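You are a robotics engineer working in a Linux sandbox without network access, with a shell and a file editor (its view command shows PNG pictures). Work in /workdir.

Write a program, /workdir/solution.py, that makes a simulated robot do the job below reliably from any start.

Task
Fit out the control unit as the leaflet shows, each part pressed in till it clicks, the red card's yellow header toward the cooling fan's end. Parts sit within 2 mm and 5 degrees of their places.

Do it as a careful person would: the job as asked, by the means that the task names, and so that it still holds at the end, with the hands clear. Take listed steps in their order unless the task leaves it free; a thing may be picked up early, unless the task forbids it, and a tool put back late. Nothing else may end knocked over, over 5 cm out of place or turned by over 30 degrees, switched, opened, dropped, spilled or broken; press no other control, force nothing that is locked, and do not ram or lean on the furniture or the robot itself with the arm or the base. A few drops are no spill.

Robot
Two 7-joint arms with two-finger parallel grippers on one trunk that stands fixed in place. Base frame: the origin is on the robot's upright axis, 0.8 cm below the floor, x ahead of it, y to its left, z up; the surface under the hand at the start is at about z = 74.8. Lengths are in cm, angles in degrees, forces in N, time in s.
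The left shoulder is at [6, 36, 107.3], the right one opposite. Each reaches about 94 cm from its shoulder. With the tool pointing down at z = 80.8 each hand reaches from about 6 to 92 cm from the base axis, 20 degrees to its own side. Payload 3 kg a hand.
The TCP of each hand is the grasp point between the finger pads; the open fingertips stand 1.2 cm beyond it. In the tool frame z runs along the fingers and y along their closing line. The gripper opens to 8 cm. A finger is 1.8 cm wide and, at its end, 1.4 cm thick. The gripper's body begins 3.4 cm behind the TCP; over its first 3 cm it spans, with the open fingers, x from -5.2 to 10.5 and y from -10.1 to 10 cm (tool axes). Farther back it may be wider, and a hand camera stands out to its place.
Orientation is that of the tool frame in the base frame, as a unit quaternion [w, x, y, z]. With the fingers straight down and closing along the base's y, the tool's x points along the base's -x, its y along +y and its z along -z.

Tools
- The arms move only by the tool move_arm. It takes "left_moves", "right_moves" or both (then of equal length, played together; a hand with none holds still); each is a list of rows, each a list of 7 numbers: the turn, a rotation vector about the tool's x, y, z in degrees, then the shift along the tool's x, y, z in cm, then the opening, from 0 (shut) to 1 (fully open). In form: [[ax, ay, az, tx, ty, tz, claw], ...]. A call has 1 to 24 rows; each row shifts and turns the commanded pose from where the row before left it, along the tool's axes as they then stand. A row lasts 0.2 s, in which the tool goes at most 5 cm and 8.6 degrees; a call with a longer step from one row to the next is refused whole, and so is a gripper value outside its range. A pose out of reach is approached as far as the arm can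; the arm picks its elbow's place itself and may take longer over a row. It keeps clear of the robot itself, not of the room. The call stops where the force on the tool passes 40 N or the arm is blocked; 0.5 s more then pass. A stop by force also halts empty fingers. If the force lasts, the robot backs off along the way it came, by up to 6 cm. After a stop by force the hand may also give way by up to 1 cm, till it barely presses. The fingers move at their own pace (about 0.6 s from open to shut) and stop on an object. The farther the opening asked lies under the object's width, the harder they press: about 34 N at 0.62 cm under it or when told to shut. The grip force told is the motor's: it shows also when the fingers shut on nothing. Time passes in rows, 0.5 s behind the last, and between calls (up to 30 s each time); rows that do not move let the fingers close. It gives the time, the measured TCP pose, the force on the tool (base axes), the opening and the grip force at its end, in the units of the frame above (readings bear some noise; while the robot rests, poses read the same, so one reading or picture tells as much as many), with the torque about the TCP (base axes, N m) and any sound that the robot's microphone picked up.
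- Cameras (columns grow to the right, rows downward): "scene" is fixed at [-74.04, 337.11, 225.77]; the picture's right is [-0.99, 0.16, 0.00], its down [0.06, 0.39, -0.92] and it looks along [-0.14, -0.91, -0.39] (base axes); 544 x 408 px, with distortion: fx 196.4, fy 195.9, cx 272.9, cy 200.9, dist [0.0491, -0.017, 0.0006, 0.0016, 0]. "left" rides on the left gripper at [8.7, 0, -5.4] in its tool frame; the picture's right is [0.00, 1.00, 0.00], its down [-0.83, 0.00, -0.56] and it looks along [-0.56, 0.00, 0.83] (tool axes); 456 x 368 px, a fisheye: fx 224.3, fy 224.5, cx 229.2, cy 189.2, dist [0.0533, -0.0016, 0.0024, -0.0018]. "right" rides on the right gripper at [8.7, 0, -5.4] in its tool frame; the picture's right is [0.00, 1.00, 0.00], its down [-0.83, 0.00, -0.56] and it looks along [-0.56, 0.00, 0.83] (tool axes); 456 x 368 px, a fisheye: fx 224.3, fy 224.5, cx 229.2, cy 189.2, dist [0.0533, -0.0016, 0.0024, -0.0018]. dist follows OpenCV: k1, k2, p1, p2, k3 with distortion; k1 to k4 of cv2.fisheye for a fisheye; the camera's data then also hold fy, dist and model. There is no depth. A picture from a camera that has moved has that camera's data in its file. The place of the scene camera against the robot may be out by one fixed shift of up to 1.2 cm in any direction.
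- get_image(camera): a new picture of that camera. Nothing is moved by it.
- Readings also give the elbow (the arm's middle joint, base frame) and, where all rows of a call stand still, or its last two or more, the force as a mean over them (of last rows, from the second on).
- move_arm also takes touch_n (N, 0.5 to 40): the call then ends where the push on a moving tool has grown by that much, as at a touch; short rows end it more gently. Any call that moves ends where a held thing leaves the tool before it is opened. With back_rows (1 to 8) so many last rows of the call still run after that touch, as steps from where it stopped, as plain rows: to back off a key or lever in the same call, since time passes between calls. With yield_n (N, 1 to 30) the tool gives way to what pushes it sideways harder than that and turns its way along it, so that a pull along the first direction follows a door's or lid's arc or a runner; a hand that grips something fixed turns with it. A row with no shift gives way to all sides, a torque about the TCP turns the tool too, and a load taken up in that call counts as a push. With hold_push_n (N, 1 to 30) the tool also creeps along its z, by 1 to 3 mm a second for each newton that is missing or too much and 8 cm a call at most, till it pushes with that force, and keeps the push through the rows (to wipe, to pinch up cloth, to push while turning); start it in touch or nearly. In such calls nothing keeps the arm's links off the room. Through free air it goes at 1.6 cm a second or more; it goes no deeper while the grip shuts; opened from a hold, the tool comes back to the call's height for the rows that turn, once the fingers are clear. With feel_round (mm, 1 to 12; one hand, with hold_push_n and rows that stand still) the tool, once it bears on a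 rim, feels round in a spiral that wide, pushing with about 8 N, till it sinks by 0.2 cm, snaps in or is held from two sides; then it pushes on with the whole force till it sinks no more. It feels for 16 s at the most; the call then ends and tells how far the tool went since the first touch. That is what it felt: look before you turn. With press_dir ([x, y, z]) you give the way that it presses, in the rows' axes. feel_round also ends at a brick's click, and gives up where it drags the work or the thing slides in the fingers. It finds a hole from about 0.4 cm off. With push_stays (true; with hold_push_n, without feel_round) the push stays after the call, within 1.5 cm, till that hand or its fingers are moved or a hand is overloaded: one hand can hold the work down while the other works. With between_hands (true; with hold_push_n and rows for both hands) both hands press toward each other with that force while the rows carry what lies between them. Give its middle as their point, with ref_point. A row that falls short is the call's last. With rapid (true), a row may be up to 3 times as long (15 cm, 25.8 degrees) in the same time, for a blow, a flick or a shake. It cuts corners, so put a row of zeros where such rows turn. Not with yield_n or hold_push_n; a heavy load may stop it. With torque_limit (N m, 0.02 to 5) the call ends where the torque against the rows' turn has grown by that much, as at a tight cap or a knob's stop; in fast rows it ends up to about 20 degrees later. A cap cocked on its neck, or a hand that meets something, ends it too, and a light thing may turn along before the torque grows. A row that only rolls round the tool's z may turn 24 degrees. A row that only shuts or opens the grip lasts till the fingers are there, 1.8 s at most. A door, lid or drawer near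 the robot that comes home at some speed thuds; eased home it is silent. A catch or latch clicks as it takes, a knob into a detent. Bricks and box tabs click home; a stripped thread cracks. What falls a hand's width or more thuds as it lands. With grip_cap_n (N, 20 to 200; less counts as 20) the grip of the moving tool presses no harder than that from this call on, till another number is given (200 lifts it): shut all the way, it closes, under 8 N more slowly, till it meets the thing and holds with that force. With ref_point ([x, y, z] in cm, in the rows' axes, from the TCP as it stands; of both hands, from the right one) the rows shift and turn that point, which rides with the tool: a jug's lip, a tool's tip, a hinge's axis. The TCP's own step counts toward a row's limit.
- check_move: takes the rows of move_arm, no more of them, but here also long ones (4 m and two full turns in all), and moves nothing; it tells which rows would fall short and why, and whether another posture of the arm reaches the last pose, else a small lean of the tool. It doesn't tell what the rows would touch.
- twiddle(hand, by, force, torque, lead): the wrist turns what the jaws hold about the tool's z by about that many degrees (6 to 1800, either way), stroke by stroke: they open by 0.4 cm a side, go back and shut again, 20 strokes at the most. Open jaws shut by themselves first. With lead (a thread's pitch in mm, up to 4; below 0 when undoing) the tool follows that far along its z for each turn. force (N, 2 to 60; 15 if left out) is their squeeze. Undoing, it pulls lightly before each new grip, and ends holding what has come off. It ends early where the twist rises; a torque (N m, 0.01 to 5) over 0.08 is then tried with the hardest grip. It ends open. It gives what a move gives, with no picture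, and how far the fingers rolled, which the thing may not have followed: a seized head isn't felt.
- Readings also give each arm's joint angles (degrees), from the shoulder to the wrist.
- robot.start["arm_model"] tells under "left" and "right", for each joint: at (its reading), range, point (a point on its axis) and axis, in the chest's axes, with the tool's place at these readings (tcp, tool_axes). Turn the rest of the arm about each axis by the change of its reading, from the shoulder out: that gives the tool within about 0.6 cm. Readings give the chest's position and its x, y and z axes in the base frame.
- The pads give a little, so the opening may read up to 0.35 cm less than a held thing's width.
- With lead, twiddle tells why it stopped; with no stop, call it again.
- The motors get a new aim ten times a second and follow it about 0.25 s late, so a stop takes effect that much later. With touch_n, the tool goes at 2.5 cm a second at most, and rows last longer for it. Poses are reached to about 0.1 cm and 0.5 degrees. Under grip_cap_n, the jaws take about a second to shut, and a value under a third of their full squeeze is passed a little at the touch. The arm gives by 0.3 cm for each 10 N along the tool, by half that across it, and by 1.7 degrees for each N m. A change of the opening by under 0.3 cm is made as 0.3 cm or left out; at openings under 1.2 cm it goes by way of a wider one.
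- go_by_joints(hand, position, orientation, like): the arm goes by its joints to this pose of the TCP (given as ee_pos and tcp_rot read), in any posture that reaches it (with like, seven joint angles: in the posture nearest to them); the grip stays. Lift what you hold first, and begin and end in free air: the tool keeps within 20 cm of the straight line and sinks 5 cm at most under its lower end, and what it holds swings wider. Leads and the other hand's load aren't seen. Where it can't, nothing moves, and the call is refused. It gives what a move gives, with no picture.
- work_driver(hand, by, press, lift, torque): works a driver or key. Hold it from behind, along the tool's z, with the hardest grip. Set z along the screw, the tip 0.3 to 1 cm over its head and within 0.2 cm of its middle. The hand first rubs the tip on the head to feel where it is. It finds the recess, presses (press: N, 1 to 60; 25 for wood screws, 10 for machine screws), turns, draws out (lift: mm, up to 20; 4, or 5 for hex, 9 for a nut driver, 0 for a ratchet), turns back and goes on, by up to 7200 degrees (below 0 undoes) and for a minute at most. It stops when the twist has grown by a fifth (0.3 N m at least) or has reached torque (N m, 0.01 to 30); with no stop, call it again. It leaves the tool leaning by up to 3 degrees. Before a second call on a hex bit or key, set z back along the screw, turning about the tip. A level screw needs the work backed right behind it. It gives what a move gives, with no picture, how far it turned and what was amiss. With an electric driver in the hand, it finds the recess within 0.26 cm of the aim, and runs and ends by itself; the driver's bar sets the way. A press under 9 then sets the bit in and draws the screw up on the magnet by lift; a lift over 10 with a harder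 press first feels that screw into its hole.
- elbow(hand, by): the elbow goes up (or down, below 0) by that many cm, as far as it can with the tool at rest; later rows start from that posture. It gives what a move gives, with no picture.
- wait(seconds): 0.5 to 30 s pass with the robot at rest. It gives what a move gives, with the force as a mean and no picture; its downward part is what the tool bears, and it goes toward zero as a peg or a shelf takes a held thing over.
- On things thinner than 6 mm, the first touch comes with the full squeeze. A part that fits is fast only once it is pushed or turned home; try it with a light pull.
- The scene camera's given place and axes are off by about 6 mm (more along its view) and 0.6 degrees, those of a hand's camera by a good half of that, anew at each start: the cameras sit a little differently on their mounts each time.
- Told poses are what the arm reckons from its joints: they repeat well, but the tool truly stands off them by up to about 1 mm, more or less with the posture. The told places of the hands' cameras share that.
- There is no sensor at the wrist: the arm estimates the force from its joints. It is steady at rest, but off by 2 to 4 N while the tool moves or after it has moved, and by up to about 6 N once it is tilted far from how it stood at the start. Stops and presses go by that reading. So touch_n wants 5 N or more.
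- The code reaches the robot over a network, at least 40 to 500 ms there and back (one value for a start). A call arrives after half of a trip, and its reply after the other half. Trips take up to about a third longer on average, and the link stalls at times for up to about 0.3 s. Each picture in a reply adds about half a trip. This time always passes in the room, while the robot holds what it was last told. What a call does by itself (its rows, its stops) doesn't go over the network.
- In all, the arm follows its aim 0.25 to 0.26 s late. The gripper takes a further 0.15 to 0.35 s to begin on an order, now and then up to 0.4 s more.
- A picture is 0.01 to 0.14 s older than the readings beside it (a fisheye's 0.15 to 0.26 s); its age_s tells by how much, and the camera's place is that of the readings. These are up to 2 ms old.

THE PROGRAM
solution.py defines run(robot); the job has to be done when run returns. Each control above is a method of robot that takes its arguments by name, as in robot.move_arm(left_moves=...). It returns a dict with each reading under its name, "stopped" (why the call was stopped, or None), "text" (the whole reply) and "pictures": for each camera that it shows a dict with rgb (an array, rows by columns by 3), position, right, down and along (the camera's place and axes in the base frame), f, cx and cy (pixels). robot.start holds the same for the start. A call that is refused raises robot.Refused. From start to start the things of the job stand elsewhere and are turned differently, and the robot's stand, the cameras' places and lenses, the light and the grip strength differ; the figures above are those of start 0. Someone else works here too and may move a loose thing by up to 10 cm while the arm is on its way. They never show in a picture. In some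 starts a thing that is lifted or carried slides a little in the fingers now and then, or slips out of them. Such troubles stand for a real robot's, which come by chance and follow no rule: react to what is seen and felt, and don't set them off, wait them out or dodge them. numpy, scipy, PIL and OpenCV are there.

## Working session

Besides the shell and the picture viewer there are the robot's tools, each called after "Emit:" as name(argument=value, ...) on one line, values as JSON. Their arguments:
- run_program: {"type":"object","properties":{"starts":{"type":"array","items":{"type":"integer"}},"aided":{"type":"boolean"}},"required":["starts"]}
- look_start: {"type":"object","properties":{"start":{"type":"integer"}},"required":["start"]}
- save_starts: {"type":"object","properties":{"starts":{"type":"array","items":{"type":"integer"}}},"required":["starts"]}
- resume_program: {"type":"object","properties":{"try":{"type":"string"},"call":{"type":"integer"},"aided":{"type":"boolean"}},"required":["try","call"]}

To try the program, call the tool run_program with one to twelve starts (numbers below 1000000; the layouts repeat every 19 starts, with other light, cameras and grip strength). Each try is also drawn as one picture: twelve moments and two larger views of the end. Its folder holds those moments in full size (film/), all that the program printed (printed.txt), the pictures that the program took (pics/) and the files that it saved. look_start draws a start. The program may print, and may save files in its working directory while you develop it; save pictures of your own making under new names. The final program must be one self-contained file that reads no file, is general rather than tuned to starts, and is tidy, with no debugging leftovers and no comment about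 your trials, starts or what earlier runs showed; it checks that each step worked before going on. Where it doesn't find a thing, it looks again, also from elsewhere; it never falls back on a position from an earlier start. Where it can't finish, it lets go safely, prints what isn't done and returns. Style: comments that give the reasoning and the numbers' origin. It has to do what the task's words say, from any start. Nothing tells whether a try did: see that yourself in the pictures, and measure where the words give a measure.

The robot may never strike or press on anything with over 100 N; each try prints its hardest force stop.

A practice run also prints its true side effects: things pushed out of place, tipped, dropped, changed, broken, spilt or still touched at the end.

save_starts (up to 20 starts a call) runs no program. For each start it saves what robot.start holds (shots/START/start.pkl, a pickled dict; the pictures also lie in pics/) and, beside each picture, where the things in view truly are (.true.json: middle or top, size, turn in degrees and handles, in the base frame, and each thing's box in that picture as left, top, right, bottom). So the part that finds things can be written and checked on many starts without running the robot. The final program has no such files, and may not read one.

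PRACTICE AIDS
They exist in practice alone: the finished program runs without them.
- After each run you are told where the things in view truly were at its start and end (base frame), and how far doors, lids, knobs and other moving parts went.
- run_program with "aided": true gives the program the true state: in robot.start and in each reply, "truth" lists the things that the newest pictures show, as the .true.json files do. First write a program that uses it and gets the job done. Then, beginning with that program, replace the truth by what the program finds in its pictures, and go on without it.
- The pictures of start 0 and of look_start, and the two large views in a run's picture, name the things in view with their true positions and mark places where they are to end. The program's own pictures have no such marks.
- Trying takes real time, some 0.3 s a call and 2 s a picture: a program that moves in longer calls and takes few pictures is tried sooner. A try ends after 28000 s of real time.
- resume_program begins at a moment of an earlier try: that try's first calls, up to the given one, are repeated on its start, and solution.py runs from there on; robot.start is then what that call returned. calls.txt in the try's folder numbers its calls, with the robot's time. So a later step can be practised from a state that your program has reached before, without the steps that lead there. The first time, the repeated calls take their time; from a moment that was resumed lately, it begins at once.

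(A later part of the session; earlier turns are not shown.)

```bash
cd /workdir && cat src/70_travel.py src/75_look.py src/77_fallen.py
```

```text
# ------------------------------------------------------- moving about the bench

# The fitted unit is 6.3 cm high at the most. Anything may have been moved since it was last seen, so hands
# and loads travel higher than that. They go lower only straight down, right after a look, feeling for a touch.
CEILING = 7.5
REACH = 74  # from a shoulder in the ground plan, for a hand that points down just over the ceiling
ROOM = 2.0  # the arm lags behind its aim and cuts corners, so it needs this much round it on its way


class Body:
    """Both arms, moved about the scene without touching it or each other."""

    def __init__(self, robot, scene):
        self.link, self.scene = Link(robot), scene
        self.arms = Arm(self.link, "left"), Arm(self.link, "right")

    def other(self, arm):
        return self.arms[arm is self.arms[0]]

    def clearance(self, boxes, poses, obstacles):
        """The room that these boxes have at each of the poses; just over the ceiling it is ROOM."""
        boxes = boxes.at(poses)
        return np.minimum(boxes.gap(obstacles), boxes.lowest() - self.scene.height - CEILING + ROOM)

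    def hover(self, boxes, poses):
        """The poses raised straight up till the boxes are over the ceiling."""
        poses = np.array(poses)
        poses[..., 2, 3] += np.maximum(self.scene.height + CEILING + 0.3 - boxes.at(poses).lowest(), 0)
        return poses

    def stand_off(self, boxes, tool):
        """From where the hand goes down to this pose: over the ceiling, and in its pads' plane, so that they pass a part that lies aslant."""
        up = Z - tool[2, 1] * tool[:3, 1]
        return shift(up / up[2] * (self.hover(boxes, raised(tool, 3)) - tool)[2, 3]) @ tool

    def rise(self, arm):
        goal = self.hover(arm.boxes(), arm.aim)
        for _ in range(3):  # the first move after a press falls short by as much as the arm gave under it
            if goal[2, 3] < arm.aim[2, 3] + 0.8 or arm.move(goal, step=2.5):
                return
        raise Trouble(f"the {arm.side} hand was stopped on its way up")

    def tracks(self, arm, goal):
        """Ground plans for the way to a goal: with a load over the open bench, then straight, then by the arm's mid range."""
        start, end = arm.aim[:2, 3], goal[:2, 3]
        if arm.load:
            places = np.vstack([end, start, WAYPOINTS[np.linalg.norm(WAYPOINTS - arm.shoulder[:2], axis=1) < REACH]])
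            following, path = self.scene.safest_ways(places)[1], [1]
            while path[-1]:
                path.append(max(following[path[-1]], 0))
            yield places[path]
        yield np.array([start, end])
        yield np.array([start, arm.shoulder[:2] + 0.7 * REACH * unit((start + end) / 2 - arm.shoulder[:2]), end])

    def way(self, arm, track, goal, joints):
        """Poses along a track that turn as the joints would turn the tool, and whether the arm reaches them all.

        Turning the short way round could run the wrist into its stop.
        """
        def postures(count):
            return np.linspace(arm.joints, joints, count)

        rough = arm.kinematics.forward(postures(13))[0]
        angle = 12 * max(distance(a, b)[1] for a, b in zip(rough, rough[1:]))
        run = np.r_[0, np.cumsum(np.linalg.norm(np.diff(track, axis=0), axis=1))]
        count = 2 + int(max(angle / 8, np.hypot(run[-1], goal[2, 3] - arm.aim[2, 3]) / 4.6))
        poses = arm.kinematics.forward(postures(count))[0]
        poses[:, :2, 3] = np.transpose([np.interp(np.linspace(0, run[-1], count), run, line) for line in track.T])
        poses[:, 2, 3] = np.linspace(arm.aim[2, 3], goal[2, 3], count)
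        poses[0], poses[-1] = arm.aim, goal
        return poses, arm.kinematics.follow(poses, postures(count))[1].all()

    def travel(self, arm, goal, meeting=False, opening=None):
        """Go to a pose in free air, as low as is safe. Unless they are to meet, the other hand makes room."""
        (joints,), (strain,) = arm.kinematics.solve(goal[None], room=1)
        if np.isinf(strain):
            raise Trouble(f"the {arm.side} hand cannot reach there")
        self.rise(arm)
        for track in self.tracks(arm, goal):
            poses, reached = self.way(arm, track, goal, joints)
            if reached:
                break
        other = self.other(arm)
        if not meeting and min(arm.sign * (track[1:, 1] - other.aim[1, 3])) < 38:
            self.park(other)
        if opening and not arm.load:
            arm.claw = min(opening / 8, 1.0)
        obstacles = self.scene.obstacles() + other.boxes().grown(1.0).at(other.aim)
        boxes = arm.boxes()
        room = min(ROOM, self.clearance(boxes, np.array([arm.aim, goal]), obstacles).min()) - 0.3
        for level in self.scene.height + np.array([0, 12, 15, 19, 25, 32]):
            poses[:, 2, 3] = np.maximum(poses[:, 2, 3], level)
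            if self.clearance(boxes, poses, obstacles).min() >= room:
                break
        else:
            raise Trouble(f"the {arm.side} hand finds no free way")
        if not arm.trace([*poses, goal]) and self.link.reply["stopped"]:
            raise Trouble(f"the {arm.side} hand was stopped on its way")
        # The arm picks its elbow's place itself; now and then that has to be put right, in which it may sink by 5 cm.
        cramped = arm.kinematics.strain(arm.joints) > strain + (4 if arm.load else 1.5)
        if cramped or (distance(arm.pose, goal) > (0.4, 2)).any():
            print("   swing", arm.side, bool(arm.load), reached, np.round(arm.joints), np.round(joints), np.round(distance(arm.pose, goal), 1))  # DEV
            arm.move(raised(arm.aim, 5))
            arm.swing(raised(goal, 5), joints)
            arm.move(goal)
        if (distance(arm.pose, goal) > (0.6, 3)).any():
            arm.kinematics.missed.append(goal)
            raise Trouble(f"the {arm.side} hand fell short")

    def park(self, arm):
        goal = shift(np.multiply(PARKED, (1, arm.sign, 1))) @ TOOL_DOWN
        if distance(arm.aim, goal)[0] > 1:
            self.travel(arm, goal, meeting=True)

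    def effort(self, arm, poses, boxes=padded_hand(8)):
        """What it takes to go to each pose: infinite where there is no room or it is out of reach."""
        cost = np.full(len(poses), np.inf)
        free = self.clearance(boxes, poses, self.scene.obstacles()) >= ROOM
        if free.any():
            joints, strain = arm.kinematics.solve(poses[free])
            cost[free] = strain + abs(joints - arm.joints).max(1) / 60
        return cost


# -------------------------------------------------------------------- looking

def overview(body, offset):
    """Eight pictures that cover the bench, from 38 cm above it, where the hands clear all that stands there."""
    views = []
    for x, tilt, y in ((44, 18, 14), (44, 18, -14), (58, 25, -14), (58, 25, 14)):
        goals = {arm: tool_for_camera((x - offset, y + offset + 28 * arm.sign, 112), tilt, 0) for arm in body.arms}
        if views:
            move_together(goals)
        else:
            for arm in body.arms:
                body.travel(arm, goals[arm], meeting=True, opening=8)
        views += [arm.look() for arm in body.arms]
    return views


def tour_of_board(body, arm):
    """Six pictures of the board with the hand turned as differently as can be, to calibrate its camera."""
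    centre = body.scene.board[:3, 3]
    poses = np.array([tool_for_camera(centre + 23 * place(turn(Z * heading) @ turn(-Y * (tilt - 10)), Z), tilt, heading)
                      for heading in range(0, 360, 20) for tilt in (4, 20, 36, 52)])
    cost = body.effort(arm, poses)
    poses, cost = poses[np.isfinite(cost)], cost[np.isfinite(cost)]
    if not len(poses):
        return []
    chosen = [poses[cost.argmin()]]
    for _ in range(5):
        # A tilt tells as much as a turn about the vertical that is twice as large.
        novelty = [min(np.linalg.norm((pose - c)[:3, :3] * [[1], [1], [2]]) for c in chosen) for pose in poses]
        chosen.append(poses[np.argmax(novelty - 0.05 * cost)])
    rolls = arm.kinematics.solve(np.array(chosen))[0][:, 6]
    views = []
    for i in np.argsort(rolls * np.sign(rolls.mean() - arm.joints[6])):
        body.travel(arm, chosen[i])
        views.append(arm.look())
    return views


def survey(body, offset):
    """Find the board, the bench and all that is on it. The first survey also calibrates the cameras."""
    scene = body.scene
    views = overview(body, offset)
    if not scene.calibrated:
        for arm in body.arms:
            learn_palette(arm, views)
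    board, scale = spot_board(views, scene.board[2, 3], [scene.scale] if scene.calibrated else np.arange(0.92, 1.1, 0.04))
    near = sorted(views, key=lambda view: np.linalg.norm(view.eye - board[:3, 3]))[:5]
    if scene.calibrated:
        level = leeway_along(np.eye(3), (1, 1, 0), (0, 0, 3))
        scene.board, agreed = fit_pose(near, LANDMARKS, scale, board, level, (6, 4, 2), scene.fitted_boxes().at(board))
    else:
        scene.board, scene.scale, _ = calibrate(near, board, scale, (6, 5, 4, 3))
        scene.map_bench(views)
        near += [view for arm in body.arms for view in tour_of_board(body, arm)]
        scene.board, scene.scale, agreed = calibrate(near, scene.board, scene.scale, (6, 4, 3, 2, 2))
    if agreed <= 0.4:
        raise Trouble("the pictures do not agree on the board's place")
    scene.calibrated, scene.things = True, [thing for thing in scene.things if thing.kind]
    scene.map_bench(views)
    scene.note(views)


def viewpoints(centre, far):
    """Tool poses that show a point from all round, 41 degrees off the vertical, and a cost for the other distance."""
    ways = list(itertools.product((False, True), range(0, 360, 30), ((0, 22), (0, 37), (0, 54), (30, 54), (-30, 54))))
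    poses = [tool_for_camera(centre + (1.4 if farther else 1) * place(turn(Z * bearing), (12.5, 0, 14.5)), tilt, bearing + 180 + aside)
             for farther, bearing, (aside, tilt) in ways]
    return np.array(poses), np.array([2.4 * (way[0] != far) for way in ways])


def next_look(body, thing, views, unseen=(), far=False):
    """A picture of the whole thing from a new side, facing the most of these poses' marks; None if no hand gets near."""
    scene, centre = body.scene, thing.pose[:3, 3]
    poses, cost = viewpoints(centre, far or thing.kind is CARD)
    blockers = scene.obstacles(but=thing)
    corners = np.vstack([place(thing.pose, solid.vertices(scene.scale)) for solid in thing.kind.solids]) + 0.1 * Z
    for i, eye in enumerate((poses @ CAMERA)[:, :3, 3]):
        hidden = blockers.grown(0.1).hide(eye, corners)
        cost[i] += 2.5 * hidden.any() + 3 * hidden.mean()
        cost[i] -= 3 * min(2, sum(any(facing_marks(thing.kind, pose, scene.scale, eye)) for pose in unseen))
        cost[i] += sum(np.interp(unit(eye - centre) @ unit(view.eye - centre), (0.6, 0.95, 1), (0, 3, 12)) for view in views)
    # The hand on the thing's side is the first choice, as it does not send the other away.
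    costs = np.array([cost + body.effort(arm, poses) - np.clip(arm.sign * centre[1] / 15, -1.5, 1.5) for arm in body.arms])
    which, best = np.unravel_index(costs.argmin(), costs.shape)
    if np.isinf(costs.min()):
        return None
    body.travel(body.arms[which], poses[best], opening=8)
    return body.arms[which].look()


def look_round(body, kind, centre, count, far=False):
    """Pictures from all round a place where a part of this kind may be."""
    views = []
    for _ in range(count):
        views.append(next_look(body, Thing(kind, shift(centre), Boxes(), {}), views, far=far))
        if not views[-1]:
            raise Trouble(f"no hand gets near enough to see the {kind.name}")
    return views


def refit(scene, thing, views, reaches):
    """Fit a lying thing's pose to the pictures' edges; gives the pose and the agreement."""
    lifted = thing.kind is CARD
    leeway = leeway_along(thing.pose[:3, :3], (0.5, 0.5, 0.3 * lifted), (4 * lifted, 4 * lifted, 6))
    return fit_pose(views, thing.kind.outlined, scene.scale, thing.pose, leeway, reaches, scene.obstacles(but=thing))


def top_evidence(scene, thing, views):
    """For each of the thing's lookalike poses, the mean strength of its marks; NaN if no picture could show them."""
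    blockers, table = scene.obstacles(but=thing), []
    for view in views:
        own = refit(scene, thing, [view], (4, 2))[0]  # the print is too small to be hit with another picture's error
        table.append([mark_strengths(thing.kind, pose, scene.scale, view, blockers) for pose in lookalike_poses(thing.kind, own)])
    return np.array([np.mean(sum(column, []) or np.nan) for column in zip(*table)])


def examine(body, thing):
    """Look at a thing from close by till it is clear how it lies and which end is its top; None if it is not that part."""
    scene, kind, views = body.scene, thing.kind, []
    unseen = lookalike_poses(kind, thing.pose)
    while len(views) < 5:
        views.append(next_look(body, thing, views, unseen))
        if not views[-1]:
            return None
        scene.note(views)
        same = [t for t in scene.things if t.kind is kind and np.linalg.norm(t.pose[:2, 3] - thing.pose[:2, 3]) < 1.5]
        if not same:
            return None
        thing = same[0]
        thing.pose, agreed = refit(scene, thing, views, (4, 2))
        if agreed < 0.25 and len(views) > 1:  # even a pillar's faint outline gives 0.6
            return None
        poses, strengths = lookalike_poses(kind, thing.pose), top_evidence(scene, thing, views)
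        # An end that could not be seen counts for just more than a blank one.
        best = np.argmax(np.nan_to_num(strengths, nan=0.07))
        print("   examine", kind.name, np.round(strengths, 2), round(thing.misfits[kind], 2), round(agreed, 2))  # DEV
        clear = strengths[best] > telling_strength(kind) or len(poses) == 1
        unseen = [pose for pose, strength in zip(poses, strengths) if np.isnan(strength) and not clear]
        thing.pose, thing.views, thing.top_known = poses[best], views, clear or len(unseen) == 1 or strengths[best] > 0.07
        if clear and len(views) > 1:  # from one side alone, a part that stands can look like one that lies
            break
    return thing


# ------------------------------------------------------- finding a fallen part
# A fallen part may lie aslant, on the board or against something of its own colour, where its outline does not
# stand free. It is where all pictures show its colour and no known thing accounts for that.

def presence(scene, kind, views, points):
    """For each point of a lattice: 1 if all pictures put an unknown thing of the part's colour there, below 0 if not."""
    family = kind.outlined[0].family
    hole = 3.6 if kind is CARD else 1.6 if kind is FAN else 0.6  # the can, the hub, print and wire entries
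    shown = []
    for view in views:
        size = hole * view.focal[0] / np.linalg.norm(points.mean((0, 1, 2)) - view.eye)
        image = cv2.morphologyEx(view.likeness("bright green" if kind.ways else family), cv2.MORPH_CLOSE, disc(size))
        shown.append(np.clip((view.sample(image, view.pixels(points)) - 0.35) / 0.2, -1, 1))
    likely = (np.sum(np.array(shown) > 0, 0) >= 2) & (points[..., 2] > scene.height) & (scene.top[cells_of(points)] > 0)
    known, alike = scene.unit_boxes() + scene.clutter + scene.loose_boxes(parts_only=True), scene.coloured(family).grown(0.12)
    votes, inner = np.full(likely.shape, -0.5), cv2.erode(scene.top, disc(3))
    for chunk in np.array_split(np.argwhere(likely), 1 + likely.sum() // 4000):
        cells = tuple(chunk.T)
        here, total = points[cells], 0
        for view, vote in zip(views, (s[cells] for s in shown)):
            behind = view.on_level(view.pixels(here), scene.height)
            explained = (inner[cells_of(behind)] == 0) | alike.hide(view.eye, behind)
            total += view.sees(here, known) * np.where(vote > 0, vote * ~explained, 2 * vote)
        votes[cells] = np.where(known.contain(here), -0.3, np.maximum(total / len(views), -0.5))
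    return votes


def fill_in(kind, scale, points, votes):
    """Poses of a part that cover as many votes as they can, the best first: random ones, improved step by step."""
    solid, cell = kind.outlined[0], points[1, 0, 0, 0] - points[0, 0, 0, 0]
    inner = lattice(0, (0.85,) * 3, 0.425).reshape(-1, 3)
    inner = scale * (inner[np.hypot(*inner.T[:2]) < (1 if kind is PILLAR else 2)] * solid.size / 2 + solid.middle)

    def score(poses):
        spots = inner @ poses[:, :3, :3].transpose(0, 2, 1) + poses[:, None, :3, 3]
        return map_coordinates(votes, np.moveaxis(spots - points[0, 0, 0], -1, 0) / cell, order=1, cval=-0.5).mean(1)

    faces = [np.eye(4)] if kind is CARD else [np.eye(4), turn(X * 90), turn(Y * 90)]
    middle = np.average(points.reshape(-1, 3), 0, np.maximum(gaussian_filter(votes, 1), 1e-3).ravel() ** 4)
    poses = np.array([shift(middle) @ turn(RANDOM.normal(0, 15, 3)) @ turn(Z * yaw) @ face for face in faces for yaw in range(0, 360, 8)])
    scores = score(poses)
    for size in np.geomspace(1, 0.1, 120):
        steps = RANDOM.normal(0, size, (len(poses), 6)) * (0.3, 0.3, 0.3, 9, 9, 9)
        trials = poses.copy()
        trials[:, :3, 3] += steps[:, :3]
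        trials[:, :3, :3] = Rotation.from_rotvec(steps[:, 3:], degrees=True).as_matrix() @ poses[:, :3, :3]
        tried = score(trials)
        poses[tried > scores], scores = trials[tried > scores], np.maximum(tried, scores)
    return poses[np.argsort(-scores)]


def identify(body, kind, spot):
    """The part of this kind that lies, in any way, at this spot; None if pictures from all round do not bear that out."""
    scene = body.scene
    views = look_round(body, kind, spot, 5)
    reach = max(kind.outlined[0].size) + 1
    points = lattice(spot, (reach, reach, 0.7 * reach), reach / 24)
    scene.things = [t for t in scene.things if t.kind or not t.boxes.grown(0.5).at(t.pose).contain(spot)]
    poses = fill_in(kind, scene.scale, points, presence(scene, kind, views, points))
    leeway = leeway_along(np.eye(3), (0.3,) * 3, (10,) * 3)
    pose, agreed = max((fit_pose(views, kind.outlined, scene.scale, pose, leeway, (4, 3, 2), scene.obstacles())
                        for pose in poses[:24:2]), key=lambda fit: fit[1])
    if kind is PILLAR:  # of all its turns about its axis, the one in which the usual grasps come from above
        pose = frame(Z + 0.01 * X, pose[:3, 2], pose[:3, 3])
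    print("   located", np.round(pose[:3, 3], 2), np.round(pose[2, :3], 2), round(agreed, 2))  # DEV
    return Thing(kind, pose, boxes_of(kind.solids, scene.scale), {kind: 0.0}, views) if agreed > 0.4 else None


def locate(body, kind, centre, views, ruled_out):
    """Find a part of this kind in these pictures from all round a place. Spots that prove wrong are ruled out."""
    scene = body.scene
    points = lattice((*centre[:2], scene.height + 4), (20, 20, 3.8), 0.4)
    votes = gaussian_filter(presence(scene, kind, views, points), 0.7)
    votes *= np.interp(points[..., 2] - scene.height, (3, 8), (1, 0.5))  # it seldom stays on top of something
    for _ in range(2):
        for wrong in ruled_out:
            votes[np.linalg.norm(points - wrong, axis=-1) < 2.5] *= 0.3
        spot = points[np.unravel_index(votes.argmax(), votes.shape)]
        print("   locate", kind.name, np.round(spot, 1), round(votes.max(), 2))  # DEV
        if votes.max() < 0.1:
            break
        if thing := identify(body, kind, spot):
            scene.things.append(thing)
            return thing
        ruled_out.append(spot)
    raise Trouble(f"no {kind.name} is in sight")
```

```bash
cd /workdir && cat src/80_plan.py
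```

```text
# ------------------------------------------------------------------- planning

PLAY, TIGHT_PLAY = 0.6, 0.3  # between each finger and a part that it passes
RUN_UP = 11  # the hands meet and part along their fingers, from beyond each other's bulk
PAD_POINTS = np.array(list(itertools.product(np.linspace(-PAD, PAD, 9), [0], np.linspace(-0.4, FINGERTIP, 9))))
AXES = [sign * axis for axis in (X, Y, Z) for sign in (1, -1)]
SQUARE_TURNS = [frame(x, z) for x, z in itertools.product(AXES, AXES) if x @ z == 0]


@dataclass(eq=False)
class Grasp:
    pose: np.ndarray  # of the tool, in the part's frame
    width: float
    cost: float = 0.0

    def hand(self, play=PLAY):
        return padded_hand(self.width + 2 * play)


@dataclass(eq=False)
class Hold:
    """An arm that has a part in a grasp, with the part in a certain pose."""
    arm: Arm
    grasp: Grasp
    part: np.ndarray
    play: float = PLAY
    cost: float = 0.0

    @property
    def tool(self):
        return self.part @ self.grasp.pose


@dataclass
class Route:
    first: Hold
    last: Hold
    meeting: np.ndarray  # the part's pose as it passes from hand to hand; None if one hand keeps it
    cost: float
    to_seat: bool = False


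def grasps_of(kind, scale):
    """The ways to take a part between the pads, from any side, straight or leaning about the closing line.

    From the top the pads go as far down as the socket allows. From elsewhere they leave that much
    of the top free for the other hand, and stop 0.2 cm short of the far face, which lies on the bench.
    """
    half, hold = scale * np.array(kind.size) / 2, scale * kind.hold
    below_top = np.clip(half[2] - hold - 0.3, 0.9 - half[2], 0.85)
    grasps = []
    for square, lean in itertools.product(SQUARE_TURNS, (0, 15, -15, 30, -30, 43)):
        across, closing, approach = square[:3, :3].T
        if kind is CARD and (approach[2] >= 0 or not closing[1]):
            continue
        pose = square @ turn(Y * lean)
        pad = place(pose, PAD_POINTS)
        depth = hold - half[2] if approach[2] < 0 else below_top if approach[2] else min(half @ abs(approach) - 0.2, 0.85)
        origin = approach * (depth - (pad @ approach).max())
        if across[2]:
            origin += Z * (below_top - pad[:, 2].max())
        else:  # the middle of what the pads cover lies on the part's axis, so that a push does not tip it
            origin -= across * (pad[(pad + origin) @ approach > -half @ abs(approach)] @ across).mean()
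        middle, width = span_of(kind, scale, closing)
        grasps.append(Grasp(shift(origin + middle * closing) @ pose, width, (abs(lean) / 20) ** 1.5 + 2 * abs(closing[2])))
    return grasps


def span_of(kind, scale, closing):
    """The middle and the width of what the pads meet when they close along this line."""
    ends = np.vstack([solid.vertices(scale) for solid in kind.solids[:1 if kind is CARD else None]]) @ closing
    return (ends.max() + ends.min()) / 2, np.ptp(ends)


def squared(kind, closing):
    """The line of a part along which the pads come to bear when they close roughly along this one."""
    return max([*AXES, unit(closing * (1, 1, 0))] if kind is PILLAR else AXES, key=lambda axis: closing @ axis)


def turned_square(kind, pose, axis):
    """A part's pose, turned as little as can be till it could bear on a plane that is square to this axis."""
    line = axis @ pose[:3, :3]
    return pose @ turn(Rotation.align_vectors([line], [squared(kind, line)])[0].as_rotvec(degrees=True))


def covered(kind, scale, pose):
    """The points of the pads that bear on a part, with the tool in this pose of the part's frame."""
    pad = place(pose, PAD_POINTS)
    return pad[(abs(pad) < scale * np.array(kind.size) / 2).all(1)]


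def makeshift_grasp(thing, scale, numbers):
    """A grasp from above that may be askew, shallow and off the middle, by five numbers from -1 to 1; None if it would not hold."""
    yaw, roll, lean, aside, depth = numbers * (200, 25, 45, 1, 1)
    kind, half = thing.kind, scale * np.array(thing.kind.size) / 2
    pose = inverse(thing.pose) @ turn(Z * yaw) @ TOOL_DOWN @ turn((roll, lean, 0))
    across, closing, approach = pose[:3, :3].T
    square = squared(kind, closing)
    skew = np.degrees(np.arccos(min(square @ closing, 1)))
    if skew > 38 or (kind is CARD and not square[1]):
        return None
    middle, width = span_of(kind, scale, closing)
    least = 0.15 if kind is PILLAR else 0.5 - half @ abs(approach)  # a round thing has to be held past its middle
    pose[:3, 3] = (middle * closing + aside * (half @ abs(across)) * across
                   + (np.interp(depth, (-1, 1), (least, 0.5)) - FINGERTIP) * approach)
    share = len(covered(kind, scale, pose)) / len(PAD_POINTS)
    cost = (skew / 12) ** 2 + abs(lean) / 30 + 10 * max(0.45 - share, 0) + 2 * aside ** 2
    return Grasp(pose, width, cost) if share > 0.15 else None


def tightness(gap):
    """A cost for passing an obstacle so closely; the fingers stray by about 0.2 cm on their way."""
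    return 3 * max(0.6 - gap, 0) + 30 * max(0.3 - gap, 0)


def best_spots(scene, costs, count):
    """The cheapest waypoints that lie well apart, as poses on the bench, each with its cost."""
    chosen = []
    for i in np.argsort(costs):
        if np.isfinite(costs[i]) and len(chosen) < count and all(np.linalg.norm(WAYPOINTS[i] - WAYPOINTS[chosen], axis=1) > 6):
            chosen.append(i)
    return [(shift(*WAYPOINTS[i], scene.height), costs[i]) for i in chosen]


class Planner:
    """Finds a way for one part from where it is, on the bench or in this arm's hand, toward its seat."""

    def __init__(self, body, thing, seat=None, arm=None):
        self.body, self.scene, self.thing, self.seat, self.arm = body, body.scene, thing, seat, arm
        self.pose = arm.pose @ thing.pose if arm else thing.pose
        self.grasps = grasps_of(thing.kind, self.scene.scale)
        self.obstacles = self.scene.obstacles(but=thing)
        self.stretch = np.max([np.linalg.norm(WAYPOINTS - a.shoulder[:2], axis=1) for a in body.arms], 0)  # of the farther arm

    @cached_property
    def detours(self):
        """For each waypoint, the hazard of carrying the part there and on to its seat."""
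        ends = [self.pose] + ([self.seat_poses()[0]] if self.seat else [])
        return sum(np.minimum(self.scene.safest_ways(np.vstack([end[:2, 3], WAYPOINTS]))[0][1:], 3000) for end in ends)

    @cached_property
    def spots(self):
        """Places to put the part down, with much room round them and in reach of both hands; the best first."""
        spots = np.array([shift(x, y, self.scene.height) for x, y in WAYPOINTS])
        room = np.minimum(Boxes([np.eye(4)], [(0.1, 0.1, 6)]).at(spots).gap(self.obstacles, 8), self.scene.inset(WAYPOINTS))
        # The share of headings in which an upright hand could not get down to the bench there.
        barred = np.mean([padded_hand(8)[6:].at(spots @ turn(Z * yaw) @ raised(TOOL_DOWN, FINGERTIP)).gap(self.obstacles, 0.5) < 0.3
                          for yaw in range(0, 360, 45)], 0)
        costs = (0.02 * self.detours + 0.2 * self.scene.hazard(WAYPOINTS, BOUNCE)
                 + 0.3 * np.maximum(self.stretch + 8 - REACH, 0) + 6 * barred - room)
        return [spot for spot, _ in best_spots(self.scene, np.where(room > 3, costs, np.inf), 7)]

    @cached_property
    def meeting_spots(self):
        """The safest places for a hand-over, for less and more stretched arms, with their costs.

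        It lasts as long as carrying the part for 3 m would.
        """
        costs = 0.7 * (self.scene.hazard(WAYPOINTS, TUMBLE) + self.detours / 300) + 0.05 * self.stretch
        return [spot for near, far in itertools.pairwise((0, 62, 68, 74, 80, 86))
                for spot in best_spots(self.scene, np.where((near < self.stretch) & (self.stretch <= far), costs - costs.min(), np.inf), 2)]

    def holds(self, grasps, poses, costs=0.0):
        """Each way to hold the part in one of these poses, with the hand coming straight from above."""
        found = []
        for grasp, (pose, cost) in itertools.product(grasps, zip(poses, np.broadcast_to(costs, len(poses)))):
            tool = pose @ grasp.pose
            for play in (PLAY, TIGHT_PLAY) if tool[2, 2] < -0.7 else ():
                hand = grasp.hand(play)
                hover = self.body.stand_off(hand + self.thing.boxes.at(inverse(grasp.pose)), tool)
                gaps = hand.at(np.linspace(tool, hover, 5)).gap(self.obstacles, 1.0)
                gap = min(gaps.min(), gaps[-1] - 0.3, hand[6:].at(tool).lowest() - self.scene.height)
                if min(gap, hand.at(tool).lowest() - self.scene.height) > 0.03:
                    tight = tightness(gap) + 8 * (PLAY - play)
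                    found.append((Hold(None, grasp, pose, play, cost + grasp.cost + tight), tool, hover))
                    break
        holds = []
        for arm in self.body.arms if found else ():
            strains = arm.kinematics.solve(np.array([f[1:] for f in found]).reshape(-1, 4, 4))[1].reshape(-1, 2).max(1)
            holds += [replace(hold, arm=arm, cost=hold.cost + s) for (hold, _, _), s in zip(found, strains) if np.isfinite(s)]
        return holds

    def makeshift_grasps(self):
        """Grasps for where the proper ones have no room or reach: random ones, the best of which are varied again and again."""
        def fault(grasp):
            hand = grasp.hand(TIGHT_PLAY).at(self.pose @ grasp.pose)
            gap = min(hand.gap(self.obstacles, 1.0), hand[6:].lowest() - self.scene.height)
            return grasp.cost + tightness(gap) + 150 * max(0.1 - min(gap, hand.lowest() - self.scene.height), 0)

        numbers = RANDOM.uniform(-1, 1, (3000, 5))
        for spread in 0.8 ** np.arange(8):
            trials = [(grasp, row) for row in numbers if (grasp := makeshift_grasp(self.thing, self.scene.scale, row))]
            tools = np.array([self.pose @ grasp.pose for grasp, _ in trials])
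            strains = np.min([arm.kinematics.solve(tools)[1] for arm in self.body.arms], 0)
            grasps, best = zip(*(trials[i] for i in np.argsort(strains + [fault(grasp) for grasp, _ in trials])[:25]))
            varied = np.repeat(best, 12, 0) + RANDOM.normal(0, spread, (12 * len(best), 5)) * (0.03, 0.15, 0.1, 0.3, 0.3)
            numbers = np.vstack([best, np.clip(varied, -1, 1)])
        return grasps

    def seat_poses(self):
        return self.scene.board @ seated_pose(self.seat, self.scene.scale) @ np.array(symmetries(self.seat.kind))

    def bench_poses(self, turns, over=0.2):
        """Poses of the part, turned in these ways, so high over the free spots, and their costs: the flatter the better."""
        turns = np.array(turns)
        turns[:, 2, 3] += over - self.thing.boxes.at(turns).lowest()
        poses = np.array([spot @ t for spot in self.spots for t in turns]).reshape(-1, 4, 4)
        costs = np.add.outer(0.5 * np.arange(len(self.spots)), turns[:, 2, 3] + 3 * (turns[:, 2, 2] < -0.5)).ravel()
        costs += RANDOM.uniform(0, 1.2, len(costs))  # so that a choice that did not help is not made again and again
        free = self.thing.boxes.at(poses).gap(self.obstacles) > 1.5
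        return poses[free], costs[free]

    def can_pass(self, giving, taking):
        """Whether the taking hand can come and the giving hand can leave without touching the other."""
        def along(grasp):
            return grasp.pose @ np.array([shift(0, 0, -back) for back in (0, 0.5, 1, 2, 4, 7)])

        return min(a.hand().at(along(a)).gap((b.hand() + b.hand(0)).at(b.pose), 0.5).min()
                   for a, b in ((giving, taking), (taking, giving))) > 0.02

    def meeting(self, first, last):
        """The best pose for the part to pass from hand to hand, low over the bench, and its cost.

        The hands lean toward each other by equal amounts, each from its own side.
        """
        giving, taking = first.grasp.pose[:3, 2], last.grasp.pose[:3, 2]
        down = giving + taking if giving @ taking > -0.95 else first.grasp.pose[:3, 0]
        level = frame(-first.arm.sign * Y, -Z) @ inverse(frame(giving - taking, down))
        ways = list(itertools.product(self.meeting_spots, (0, 25, -25, 50, -50), (0, 25, -25, 90, -90, 180)))
        poses = np.array([spot @ turn(Z * heading) @ turn(Y * roll) @ level for (spot, _), heading, roll in ways])
        stations = [(hold, hold.grasp.pose @ shift(0, 0, -back)) for hold in (first, last) for back in (0, RUN_UP)]
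        hands = sum((hold.grasp.hand().at(station) for hold, station in stations), Boxes())
        poses = self.body.hover(hands + self.thing.boxes, poses)
        cost = np.array([risk + abs(heading) / 25 + min(abs(roll), 50) / 25 for (_, risk), heading, roll in ways])
        cost[(poses[:, 2, :3] @ np.transpose([giving, taking])).max(1) > 0.1] = np.inf  # no hand points upward
        cost[self.body.clearance(hands, poses, self.obstacles) < ROOM] = np.inf
        for hold, station in stations:
            if np.isfinite(cost).any():
                cost[np.isfinite(cost)] += hold.arm.kinematics.solve(poses[np.isfinite(cost)] @ station)[1] / 2
        return poses[cost.argmin()], cost.min()

    def connect(self, firsts, lasts):
        """The cheapest route from one of the first holds to one of the last, or None."""
        best, meetings = None, {}
        for first, last in sorted(itertools.product(firsts, lasts), key=lambda pair: pair[0].cost + pair[1].cost):
            meeting, cost = None, first.cost + last.cost
            if best and best.cost <= cost:
                break
            if first.arm is not last.arm and first.grasp is not last.grasp and self.spots:
                pair = first, last.grasp
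                if pair not in meetings:
                    meetings[pair] = self.meeting(first, last) if self.can_pass(first.grasp, last.grasp) else (None, np.inf)
                meeting, cost = meetings[pair][0], cost + meetings[pair][1]
            elif first.arm is not last.arm or first.grasp is not last.grasp:
                continue
            if cost < (best.cost if best else np.inf):
                best = Route(first, last, meeting, cost)
        return best

    def can_press(self, grasp):
        """Whether the pads have enough of the part, so near its axis that a push does not tip it."""
        bearing = covered(self.thing.kind, self.scene.scale, grasp.pose)
        return len(bearing) >= 10 and np.linalg.norm(bearing.mean(0)[:2]) < 0.4

    def routes_to_seat(self, firsts):
        """The route to the seat and, for a part that lies, one to stand it up: then any grasp by its top can be had."""
        grasps = self.grasps + [hold.grasp for hold in firsts if self.arm and self.can_press(hold.grasp)]
        route = self.connect(firsts, self.holds(grasps, self.seat_poses()))
        yield route and replace(route, to_seat=True)
        lying = [hold for hold in firsts if hold.grasp.pose[2, 2] > -0.7]
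        if lying:
            yield self.connect(lying, self.holds(self.grasps, *self.bench_poses([np.eye(4), turn(Z * 90)])))

    def routes_aside(self, firsts):
        """Routes that lay the part on a face or, failing that, let it go with the fingertips on the bench."""
        for square, first in itertools.product((True, False), sorted(firsts, key=lambda hold: hold.cost)[:8]):
            pose = TOOL_DOWN @ inverse(first.grasp.pose)
            pose, over = (turned_square(self.thing.kind, pose, Z), 0.2) if square else (pose, 1.5)
            turns = [turn(Z * yaw) @ pose for yaw in range(0, 360, 60)]
            yield self.connect([first], self.holds([first.grasp], *self.bench_poses(turns, over)))

    def routes(self):
        if self.arm:
            firsts = [Hold(self.arm, Grasp(inverse(self.thing.pose), self.arm.opening), self.pose)]
        else:
            firsts = self.holds(self.grasps, [self.pose])
        if self.seat and firsts:
            yield from self.routes_to_seat(firsts)
        yield from self.routes_aside(firsts)
        if not self.arm:
            yield from self.routes_aside(self.holds(self.makeshift_grasps(), [self.pose]))

    def route(self):
        """The way to the seat; with no seat or no way there, to a free spot, where the part can be taken anew."""
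        return next(filter(None, self.routes()), None)
```

```bash
cd /workdir && cat src/85_handle.py src/90_job.py
```

```text
# ------------------------------------------------------------- handling parts

TOUCH = 8    # N; the force reading is off by up to 4 N in motion
PRESS = 30   # N; push fits take up to 25 N


def close_on(arm, kind, scale, grasp):
    """Shut the fingers; tells whether they hold something as wide as the part. The pads give by up to 0.35 cm."""
    opening = arm.opening
    arm.grip(0)
    if span_of(kind, scale, squared(kind, grasp.pose[:3, 1]))[1] - 0.38 < arm.opening < grasp.width + 0.22:
        return True
    print("   close_on", round(arm.opening, 2), round(grasp.width, 2))  # DEV
    arm.grip(opening)
    return False


def release(arm, play=PLAY):
    arm.grip(arm.opening + 2 * play)
    thing, arm.load = arm.load, None
    return thing


def take_load(scene, arm, thing, pose):
    """Note that the arm now holds the thing that was in this pose; the pads have centred it and turned it square."""
    pose = turned_square(thing.kind, inverse(arm.pose) @ pose, Y)
    pose[1, 3] = -span_of(thing.kind, scene.scale, pose[1, :3])[0]
    arm.load = replace(thing, pose=pose)


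def fit_load(scene, view):
    """See how the held part sits in the fingers; tells whether it has slid. It can only move in the pads' plane."""
    load, bare = view.arm.load, copy(view)
    bare.held = Boxes()

    def fit(start, doubt, reaches):
        leeway = leeway_along(start[:3, :3], (doubt, 0.03, doubt), (0.3, 2, 0.3))
        pose, agreed = fit_pose([bare], load.kind.outlined, scene.scale, view.tool @ start, leeway, reaches)
        return inverse(view.tool) @ pose, agreed

    expected = load.pose
    pose, agreed = fit(expected, 0.1, (4, 3, 2))
    first = agreed  # DEV
    if agreed < 0.75:  # start anew from up to 1.2 cm away, across the camera's line of sight and along it
        sight = unit(expected[:3, 3] - CAMERA[:3, 3])
        starts = [shift(across * np.cross(sight, Y) + along * sight) @ expected
                  for across in np.arange(-1.2, 1.3, 0.3) for along in (-0.7, 0, 0.7)]
        other, better = max((fit(start, 0.4, (4, 2)) for start in starts), key=lambda result: result[1])
        if better > max(agreed + 0.2, 0.55):
            pose, agreed = other, better
    if agreed > 0.4:
        load.pose = pose
    print("   load", view.arm.side, round(first, 2), round(agreed, 2), np.round(pose[:3, 3] - expected[:3, 3], 2), np.round(difference(np.eye(4), pose @ inverse(expected))[3:], 1))  # DEV
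    return distance(expected, load.pose)[0] > 0.25


def pick(body, hold, thing):
    """Take a part up, after a last look at it from right above."""
    scene, arm, grasp, name = body.scene, hold.arm, hold.grasp, thing.kind.name
    body.travel(arm, body.stand_off(grasp.hand(), hold.tool), opening=grasp.width + 2 * hold.play)
    view = arm.look()
    thing.pose, agreed = refit(scene, thing, [view] + thing.views * (thing.kind is CARD), (5, 3, 2))
    print("   pick", arm.side, round(agreed, 2), np.round(difference(hold.part, thing.pose), 2), round(hold.cost, 1))  # DEV
    if agreed < 0.35 or (distance(hold.part, thing.pose) > (0.7, 10)).any():
        raise Trouble(f"the {name} is no longer where it was")
    goal = thing.pose @ grasp.pose
    above = body.stand_off(grasp.hand(), goal)
    arm.move(above)
    touched = not arm.move(goal, step=0.5, touch_n=TOUCH) and distance(arm.pose, goal)[0] > 0.5
    if touched or not close_on(arm, thing.kind, scene.scale, grasp):
        arm.move(above, step=2.5)
        raise Trouble(f"the hand touched something on its way down to the {name}" if touched else f"the fingers missed the {name}")
    scene.things.remove(thing)
    take_load(scene, arm, thing, thing.pose)
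    body.rise(arm)
    fit_load(scene, arm.look())


def hand_over(body, route):
    """Pass the part to the other hand."""
    giver, taker, grasp = route.first.arm, route.last.arm, route.last.grasp
    kind = giver.load.kind
    body.travel(giver, route.meeting @ route.first.grasp.pose)
    goal = giver.pose @ giver.load.pose @ grasp.pose
    body.travel(taker, goal @ shift(0, 0, -RUN_UP), meeting=True, opening=grasp.width + 2 * PLAY)
    taken = (taker.move(goal @ shift(0, 0, -3), step=3) and taker.move(goal, step=0.5, touch_n=TOUCH)
             and close_on(taker, kind, body.scene.scale, grasp))
    if taken:
        part = giver.pose @ giver.load.pose
        take_load(body.scene, taker, release(giver), part)
    leaver = giver if taken else taker
    leaver.move(leaver.aim @ shift(0, 0, -RUN_UP), step=3)
    body.park(leaver)
    if not taken:
        raise Trouble(f"the {taker.side} hand could not take the {kind.name} over")


def put_down(body, hold):
    """Set the part down on a free spot, after a look that it is still free."""
    scene, arm = body.scene, hold.arm
    body.travel(arm, body.hover(arm.boxes(), hold.tool))
    view = arm.look()
    if fit_load(scene, view):
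        return
    reach = max(arm.load.kind.outlined[0].size) / 2 + 1.5
    spot = shift(*hold.part[:2, 3], scene.height)
    points = place(spot, [(*(r * bearing), 0) for bearing in BEARINGS for r in (reach / 3, 2 * reach / 3, reach)])
    if (view.sample(view.likeness("bench"), view.pixels(points))[view.sees(points, view.held.grown(1.0))] < 0.2).sum() > 6:
        scene.things.append(Thing(None, spot, Boxes([np.eye(4)], [(reach, reach, 6)]), {}))
        return
    if arm.move(raised(hold.tool, 1.0), step=0.5, touch_n=TOUCH):
        arm.move(raised(arm.aim, scene.height - arm.boxes().at(arm.aim).lowest() - 0.6), step=0.12, touch_n=5)
    pose = arm.pose @ arm.load.pose
    scene.things.append(replace(release(arm, hold.play), pose=pose))
    body.rise(arm)


def sight_board(scene, view):
    """The board's pose as this picture shows it. What is off in this arm's posture is off alike for its tool."""
    board, agreed = fit_pose([view], LANDMARKS, scene.scale, scene.board, leeway_along(np.eye(3), (0.5, 0.5, 0.1), (0, 0, 1)),
                             (5, 3, 2), scene.fitted_boxes().at(scene.board))
    print("   board", round(agreed, 2), np.round(difference(scene.board, board), 2))  # DEV
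    if agreed < 0.5:
        raise Trouble("the board is no longer where it was")
    scene.board = raised(board, scene.board[2, 3] - board[2, 3])
    return board


def press_in(arm, home, entry):
    """Lower the part to its seat and press it home; tells whether it clicked there."""
    def height():
        return arm.pose[2, 3] - home[2, 3]

    def press(**options):
        arm.stay(4, hold_push_n=PRESS, press_dir=(-arm.aim[2, :3]).tolist(), **options)
        print("   press", options, round(height(), 2), arm.link.clicks - clicks, np.round(difference(home, arm.pose)[:2], 2), arm.reading("ft_force"))  # DEV

    clicks = arm.link.clicks
    if not arm.move(raised(home, entry + 0.7), step=0.5, touch_n=TOUCH):
        return False
    arm.move(raised(home, -0.5), step=0.15, touch_n=6)
    print("   touch", round(height(), 2), arm.link.clicks - clicks, np.round(difference(home, arm.pose), 2))  # DEV
    if arm.link.clicks == clicks and height() < 0.55 * entry:  # it has gone in and rests on the catch
        press()
    if arm.link.clicks == clicks and height() < entry + 0.4:
        press(feel_round=4)
    if arm.link.clicks == clicks and height() < 0.55 * entry:
        press()
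    return arm.link.clicks > clicks


def insert(body, hold, seat):
    """Line the part up with its seat by sight and press it in, unless it has slid so that the plan is void."""
    scene, arm = body.scene, hold.arm
    on_board = inverse(scene.board) @ hold.part
    body.travel(arm, body.hover(arm.boxes(), hold.tool))
    for _ in range(2):
        view = arm.look()
        if fit_load(scene, view):
            return
        home = sight_board(scene, view) @ on_board @ inverse(arm.load.pose)
        arm.move(body.hover(arm.boxes(), home))
        if press_in(arm, home, scene.scale * seat.entry):
            release(arm, hold.play)
            scene.fitted.append(seat)
            body.rise(arm)
            return
        body.rise(arm)
    raise Trouble(f"the {seat.kind.name} did not click in")


# -------------------------------------------------------------------- the job

class Job:
    """Takes each part to its seat, one step at a time, and starts afresh from any step that goes wrong."""

    def __init__(self, robot):
        self.scene = Scene()
        self.body = Body(robot, self.scene)
        self.surveys = self.searches = 0
        self.tried = []      # where the present part was looked at
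        self.ruled_out = []  # where it seemed to be, but was not
        self.fell = None     # where it last slipped

    def holder(self):
        """The arm that has a part in its fingers, if any."""
        for arm in self.body.arms:
            arm.check_load()
        return next((arm for arm in self.body.arms if arm.load), None)

    def tries(self, thing):
        return sum(np.linalg.norm(thing.pose[:2, 3] - spot) < 2 for spot in self.tried)

    def find(self, kind):
        """A part of this kind, examined, or None. Of several, those not tried yet come first, then the likeliest."""
        def doubt(thing):
            at_edge = self.scene.inset([thing.pose[:3, 3]])[0] < 1.5  # it may be a bit of the floor
            return thing.misfits[kind] + at_edge + self.tries(thing)

        for _ in range(4):
            candidates = [thing for thing in self.scene.things if thing.kind is kind and self.tries(thing) < 3]
            if not candidates:
                break
            likeliest = min(candidates, key=doubt)
            self.tried.append(likeliest.pose[:2, 3])
            thing = examine(self.body, likeliest)
            if thing:
                return thing
        return None

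    def carry_on(self, arm, seat=None):
        """Bring the part in this hand a step nearer to its seat or, without one, to a free spot on the bench."""
        route = Planner(self.body, arm.load, seat, arm).route()
        if not route:
            raise Trouble(f"there is nowhere to put the {arm.load.kind.name}")
        print("   route", route.first.arm.side, route.last.arm.side, route.to_seat, round(route.cost, 1), self.body.link.reply["time"])  # DEV
        if route.meeting is not None:
            hand_over(self.body, route)
        elif route.to_seat:
            insert(self.body, route.last, seat)
        else:
            put_down(self.body, route.last)
            self.tried = []

    def empty_hands(self):
        for _ in range(6):
            if not self.holder():
                return
            self.carry_on(self.holder())
        raise Trouble("no spot on the bench is free")

    def take_up(self, thing, seat=None):
        """Pick a part up for its seat or else move it to a free spot; tells whether a hand could get at it."""
        route = thing and Planner(self.body, thing, seat).route()
        if route:
            pick(self.body, route.first, thing)
            if not route.to_seat and route.meeting is None:
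                self.empty_hands()
        return bool(route)

    def fetch(self, thing, seat=None):
        """Take a part up or, if it is hemmed in, move a neighbour of it away."""
        if not self.take_up(thing, seat):
            near = {t: distance(t.pose, thing.pose)[0] for t in self.scene.things if t.kind and t is not thing}
            if not any(self.take_up(examine(self.body, t)) for t in sorted(near, key=near.get) if near[t] < 8):
                raise Trouble(f"no hand can get at the {thing.kind.name}")

    def clear_round(self, seat):
        """Move the parts away that lie so near the board that no hand could take them properly once this seat is filled."""
        scene = self.scene
        # The margin covers the error of a place that was only seen from afar.
        added = boxes_of(seat.kind.solids, scene.scale).at(scene.board @ seated_pose(seat, scene.scale)).grown(0.4)
        wanted = [s.kind for s in SEATS if s not in scene.fitted and s != seat]

        def hemmed_in(thing):
            planner = Planner(self.body, thing)
            planner.obstacles += added
            poses = [thing.pose] if thing.views else lookalike_poses(thing.kind, thing.pose)
            return not all(planner.holds(planner.grasps, [pose]) for pose in poses)

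        for thing in [t for t in scene.things if t.kind in wanted and t.boxes.at(t.pose).gap(added, 12) < 12 and hemmed_in(t)]:
            thing = examine(self.body, thing)
            if thing and hemmed_in(thing):
                self.take_up(thing)

    def retrieve(self, kind):
        """Look for a part that has just fallen. Unless it lies in the open, bring it there."""
        centre = np.r_[self.fell[:2], self.scene.height + 2]
        known = [thing.pose for thing in self.scene.things if thing.kind is kind]
        views = look_round(self.body, kind, centre, 4, far=True)
        self.scene.note(views)
        if not any(t.kind is kind and all(distance(t.pose, pose)[0] > 1.5 for pose in known) for t in self.scene.things):
            self.fetch(locate(self.body, kind, centre, views, self.ruled_out))

    def search(self, kind):
        """Look for a part that cannot be had in the usual way, each time round another likely place."""
        scene = self.scene
        places = [self.fell] if self.fell is not None else []
        places += [t.pose[:3, 3] for t in scene.things if t.kind in (kind, None) and kind in t.misfits]
        places += list(place(scene.board, [(-10, 0, 0), (10, 0, 0)]))
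        centre = np.r_[places[self.searches % len(places)][:2], scene.height + 2]
        self.searches += 1
        views = look_round(self.body, kind, centre, 4, far=True)
        scene.things = [thing for thing in scene.things if thing.kind is not kind]
        self.fetch(locate(self.body, kind, centre, views, self.ruled_out))

    def take_stock(self):
        """Put down what is held and look the whole bench over, each time from other places."""
        self.empty_hands()
        self.surveys += 1
        survey(self.body, (-4, 0, 4)[self.surveys % 3])

    def advance(self, seat):
        """Take steps toward filling this seat till it is filled or something goes wrong."""
        surveys = self.surveys
        for _ in range(12):
            if seat in self.scene.fitted:
                return
            if self.holder():
                self.carry_on(self.holder(), seat)
            elif thing := self.find(seat.kind):
                self.fetch(thing, seat if thing.top_known else None)
            elif surveys == self.surveys:
                self.take_stock()
            else:
                self.search(seat.kind)

    def fill(self, seat):
        """Get a part into this seat; tells whether that was done."""
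        self.tried, self.ruled_out, self.fell, self.searches = [], [], None, 0
        recover = None if self.scene.calibrated else self.take_stock
        for attempt in range(10):
            try:
                if recover:
                    recover()
                if attempt < 4:  # after that, the part that is due matters more
                    self.clear_round(seat)
                self.advance(seat)
            except Slip as slip:
                print(f"Looking for it: {slip}.")
                self.fell, recover = slip.point, partial(self.retrieve, slip.kind)
            except Trouble as trouble:
                print(f"Looking again: {trouble}.")
                recover = self.take_stock
            if seat in self.scene.fitted:
                return True
        return False

    def finish(self):
        """Let go safely and take the hands away."""
        for step in (self.empty_hands, *(partial(self.body.park, arm) for arm in self.body.arms)):
            try:
                step()
            except Trouble as trouble:
                print(f"At the end: {trouble}.")


def run(robot):
    job = Job(robot)
    for seat in SEATS:
        if not job.fill(seat):
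            break
        print(f"The {seat.kind.name} is in.")
    job.finish()
    missing = [seat.kind.name for seat in SEATS if seat not in job.scene.fitted]
    print("Not fitted: " + ", ".join(missing) if missing else "All parts are fitted.")
```

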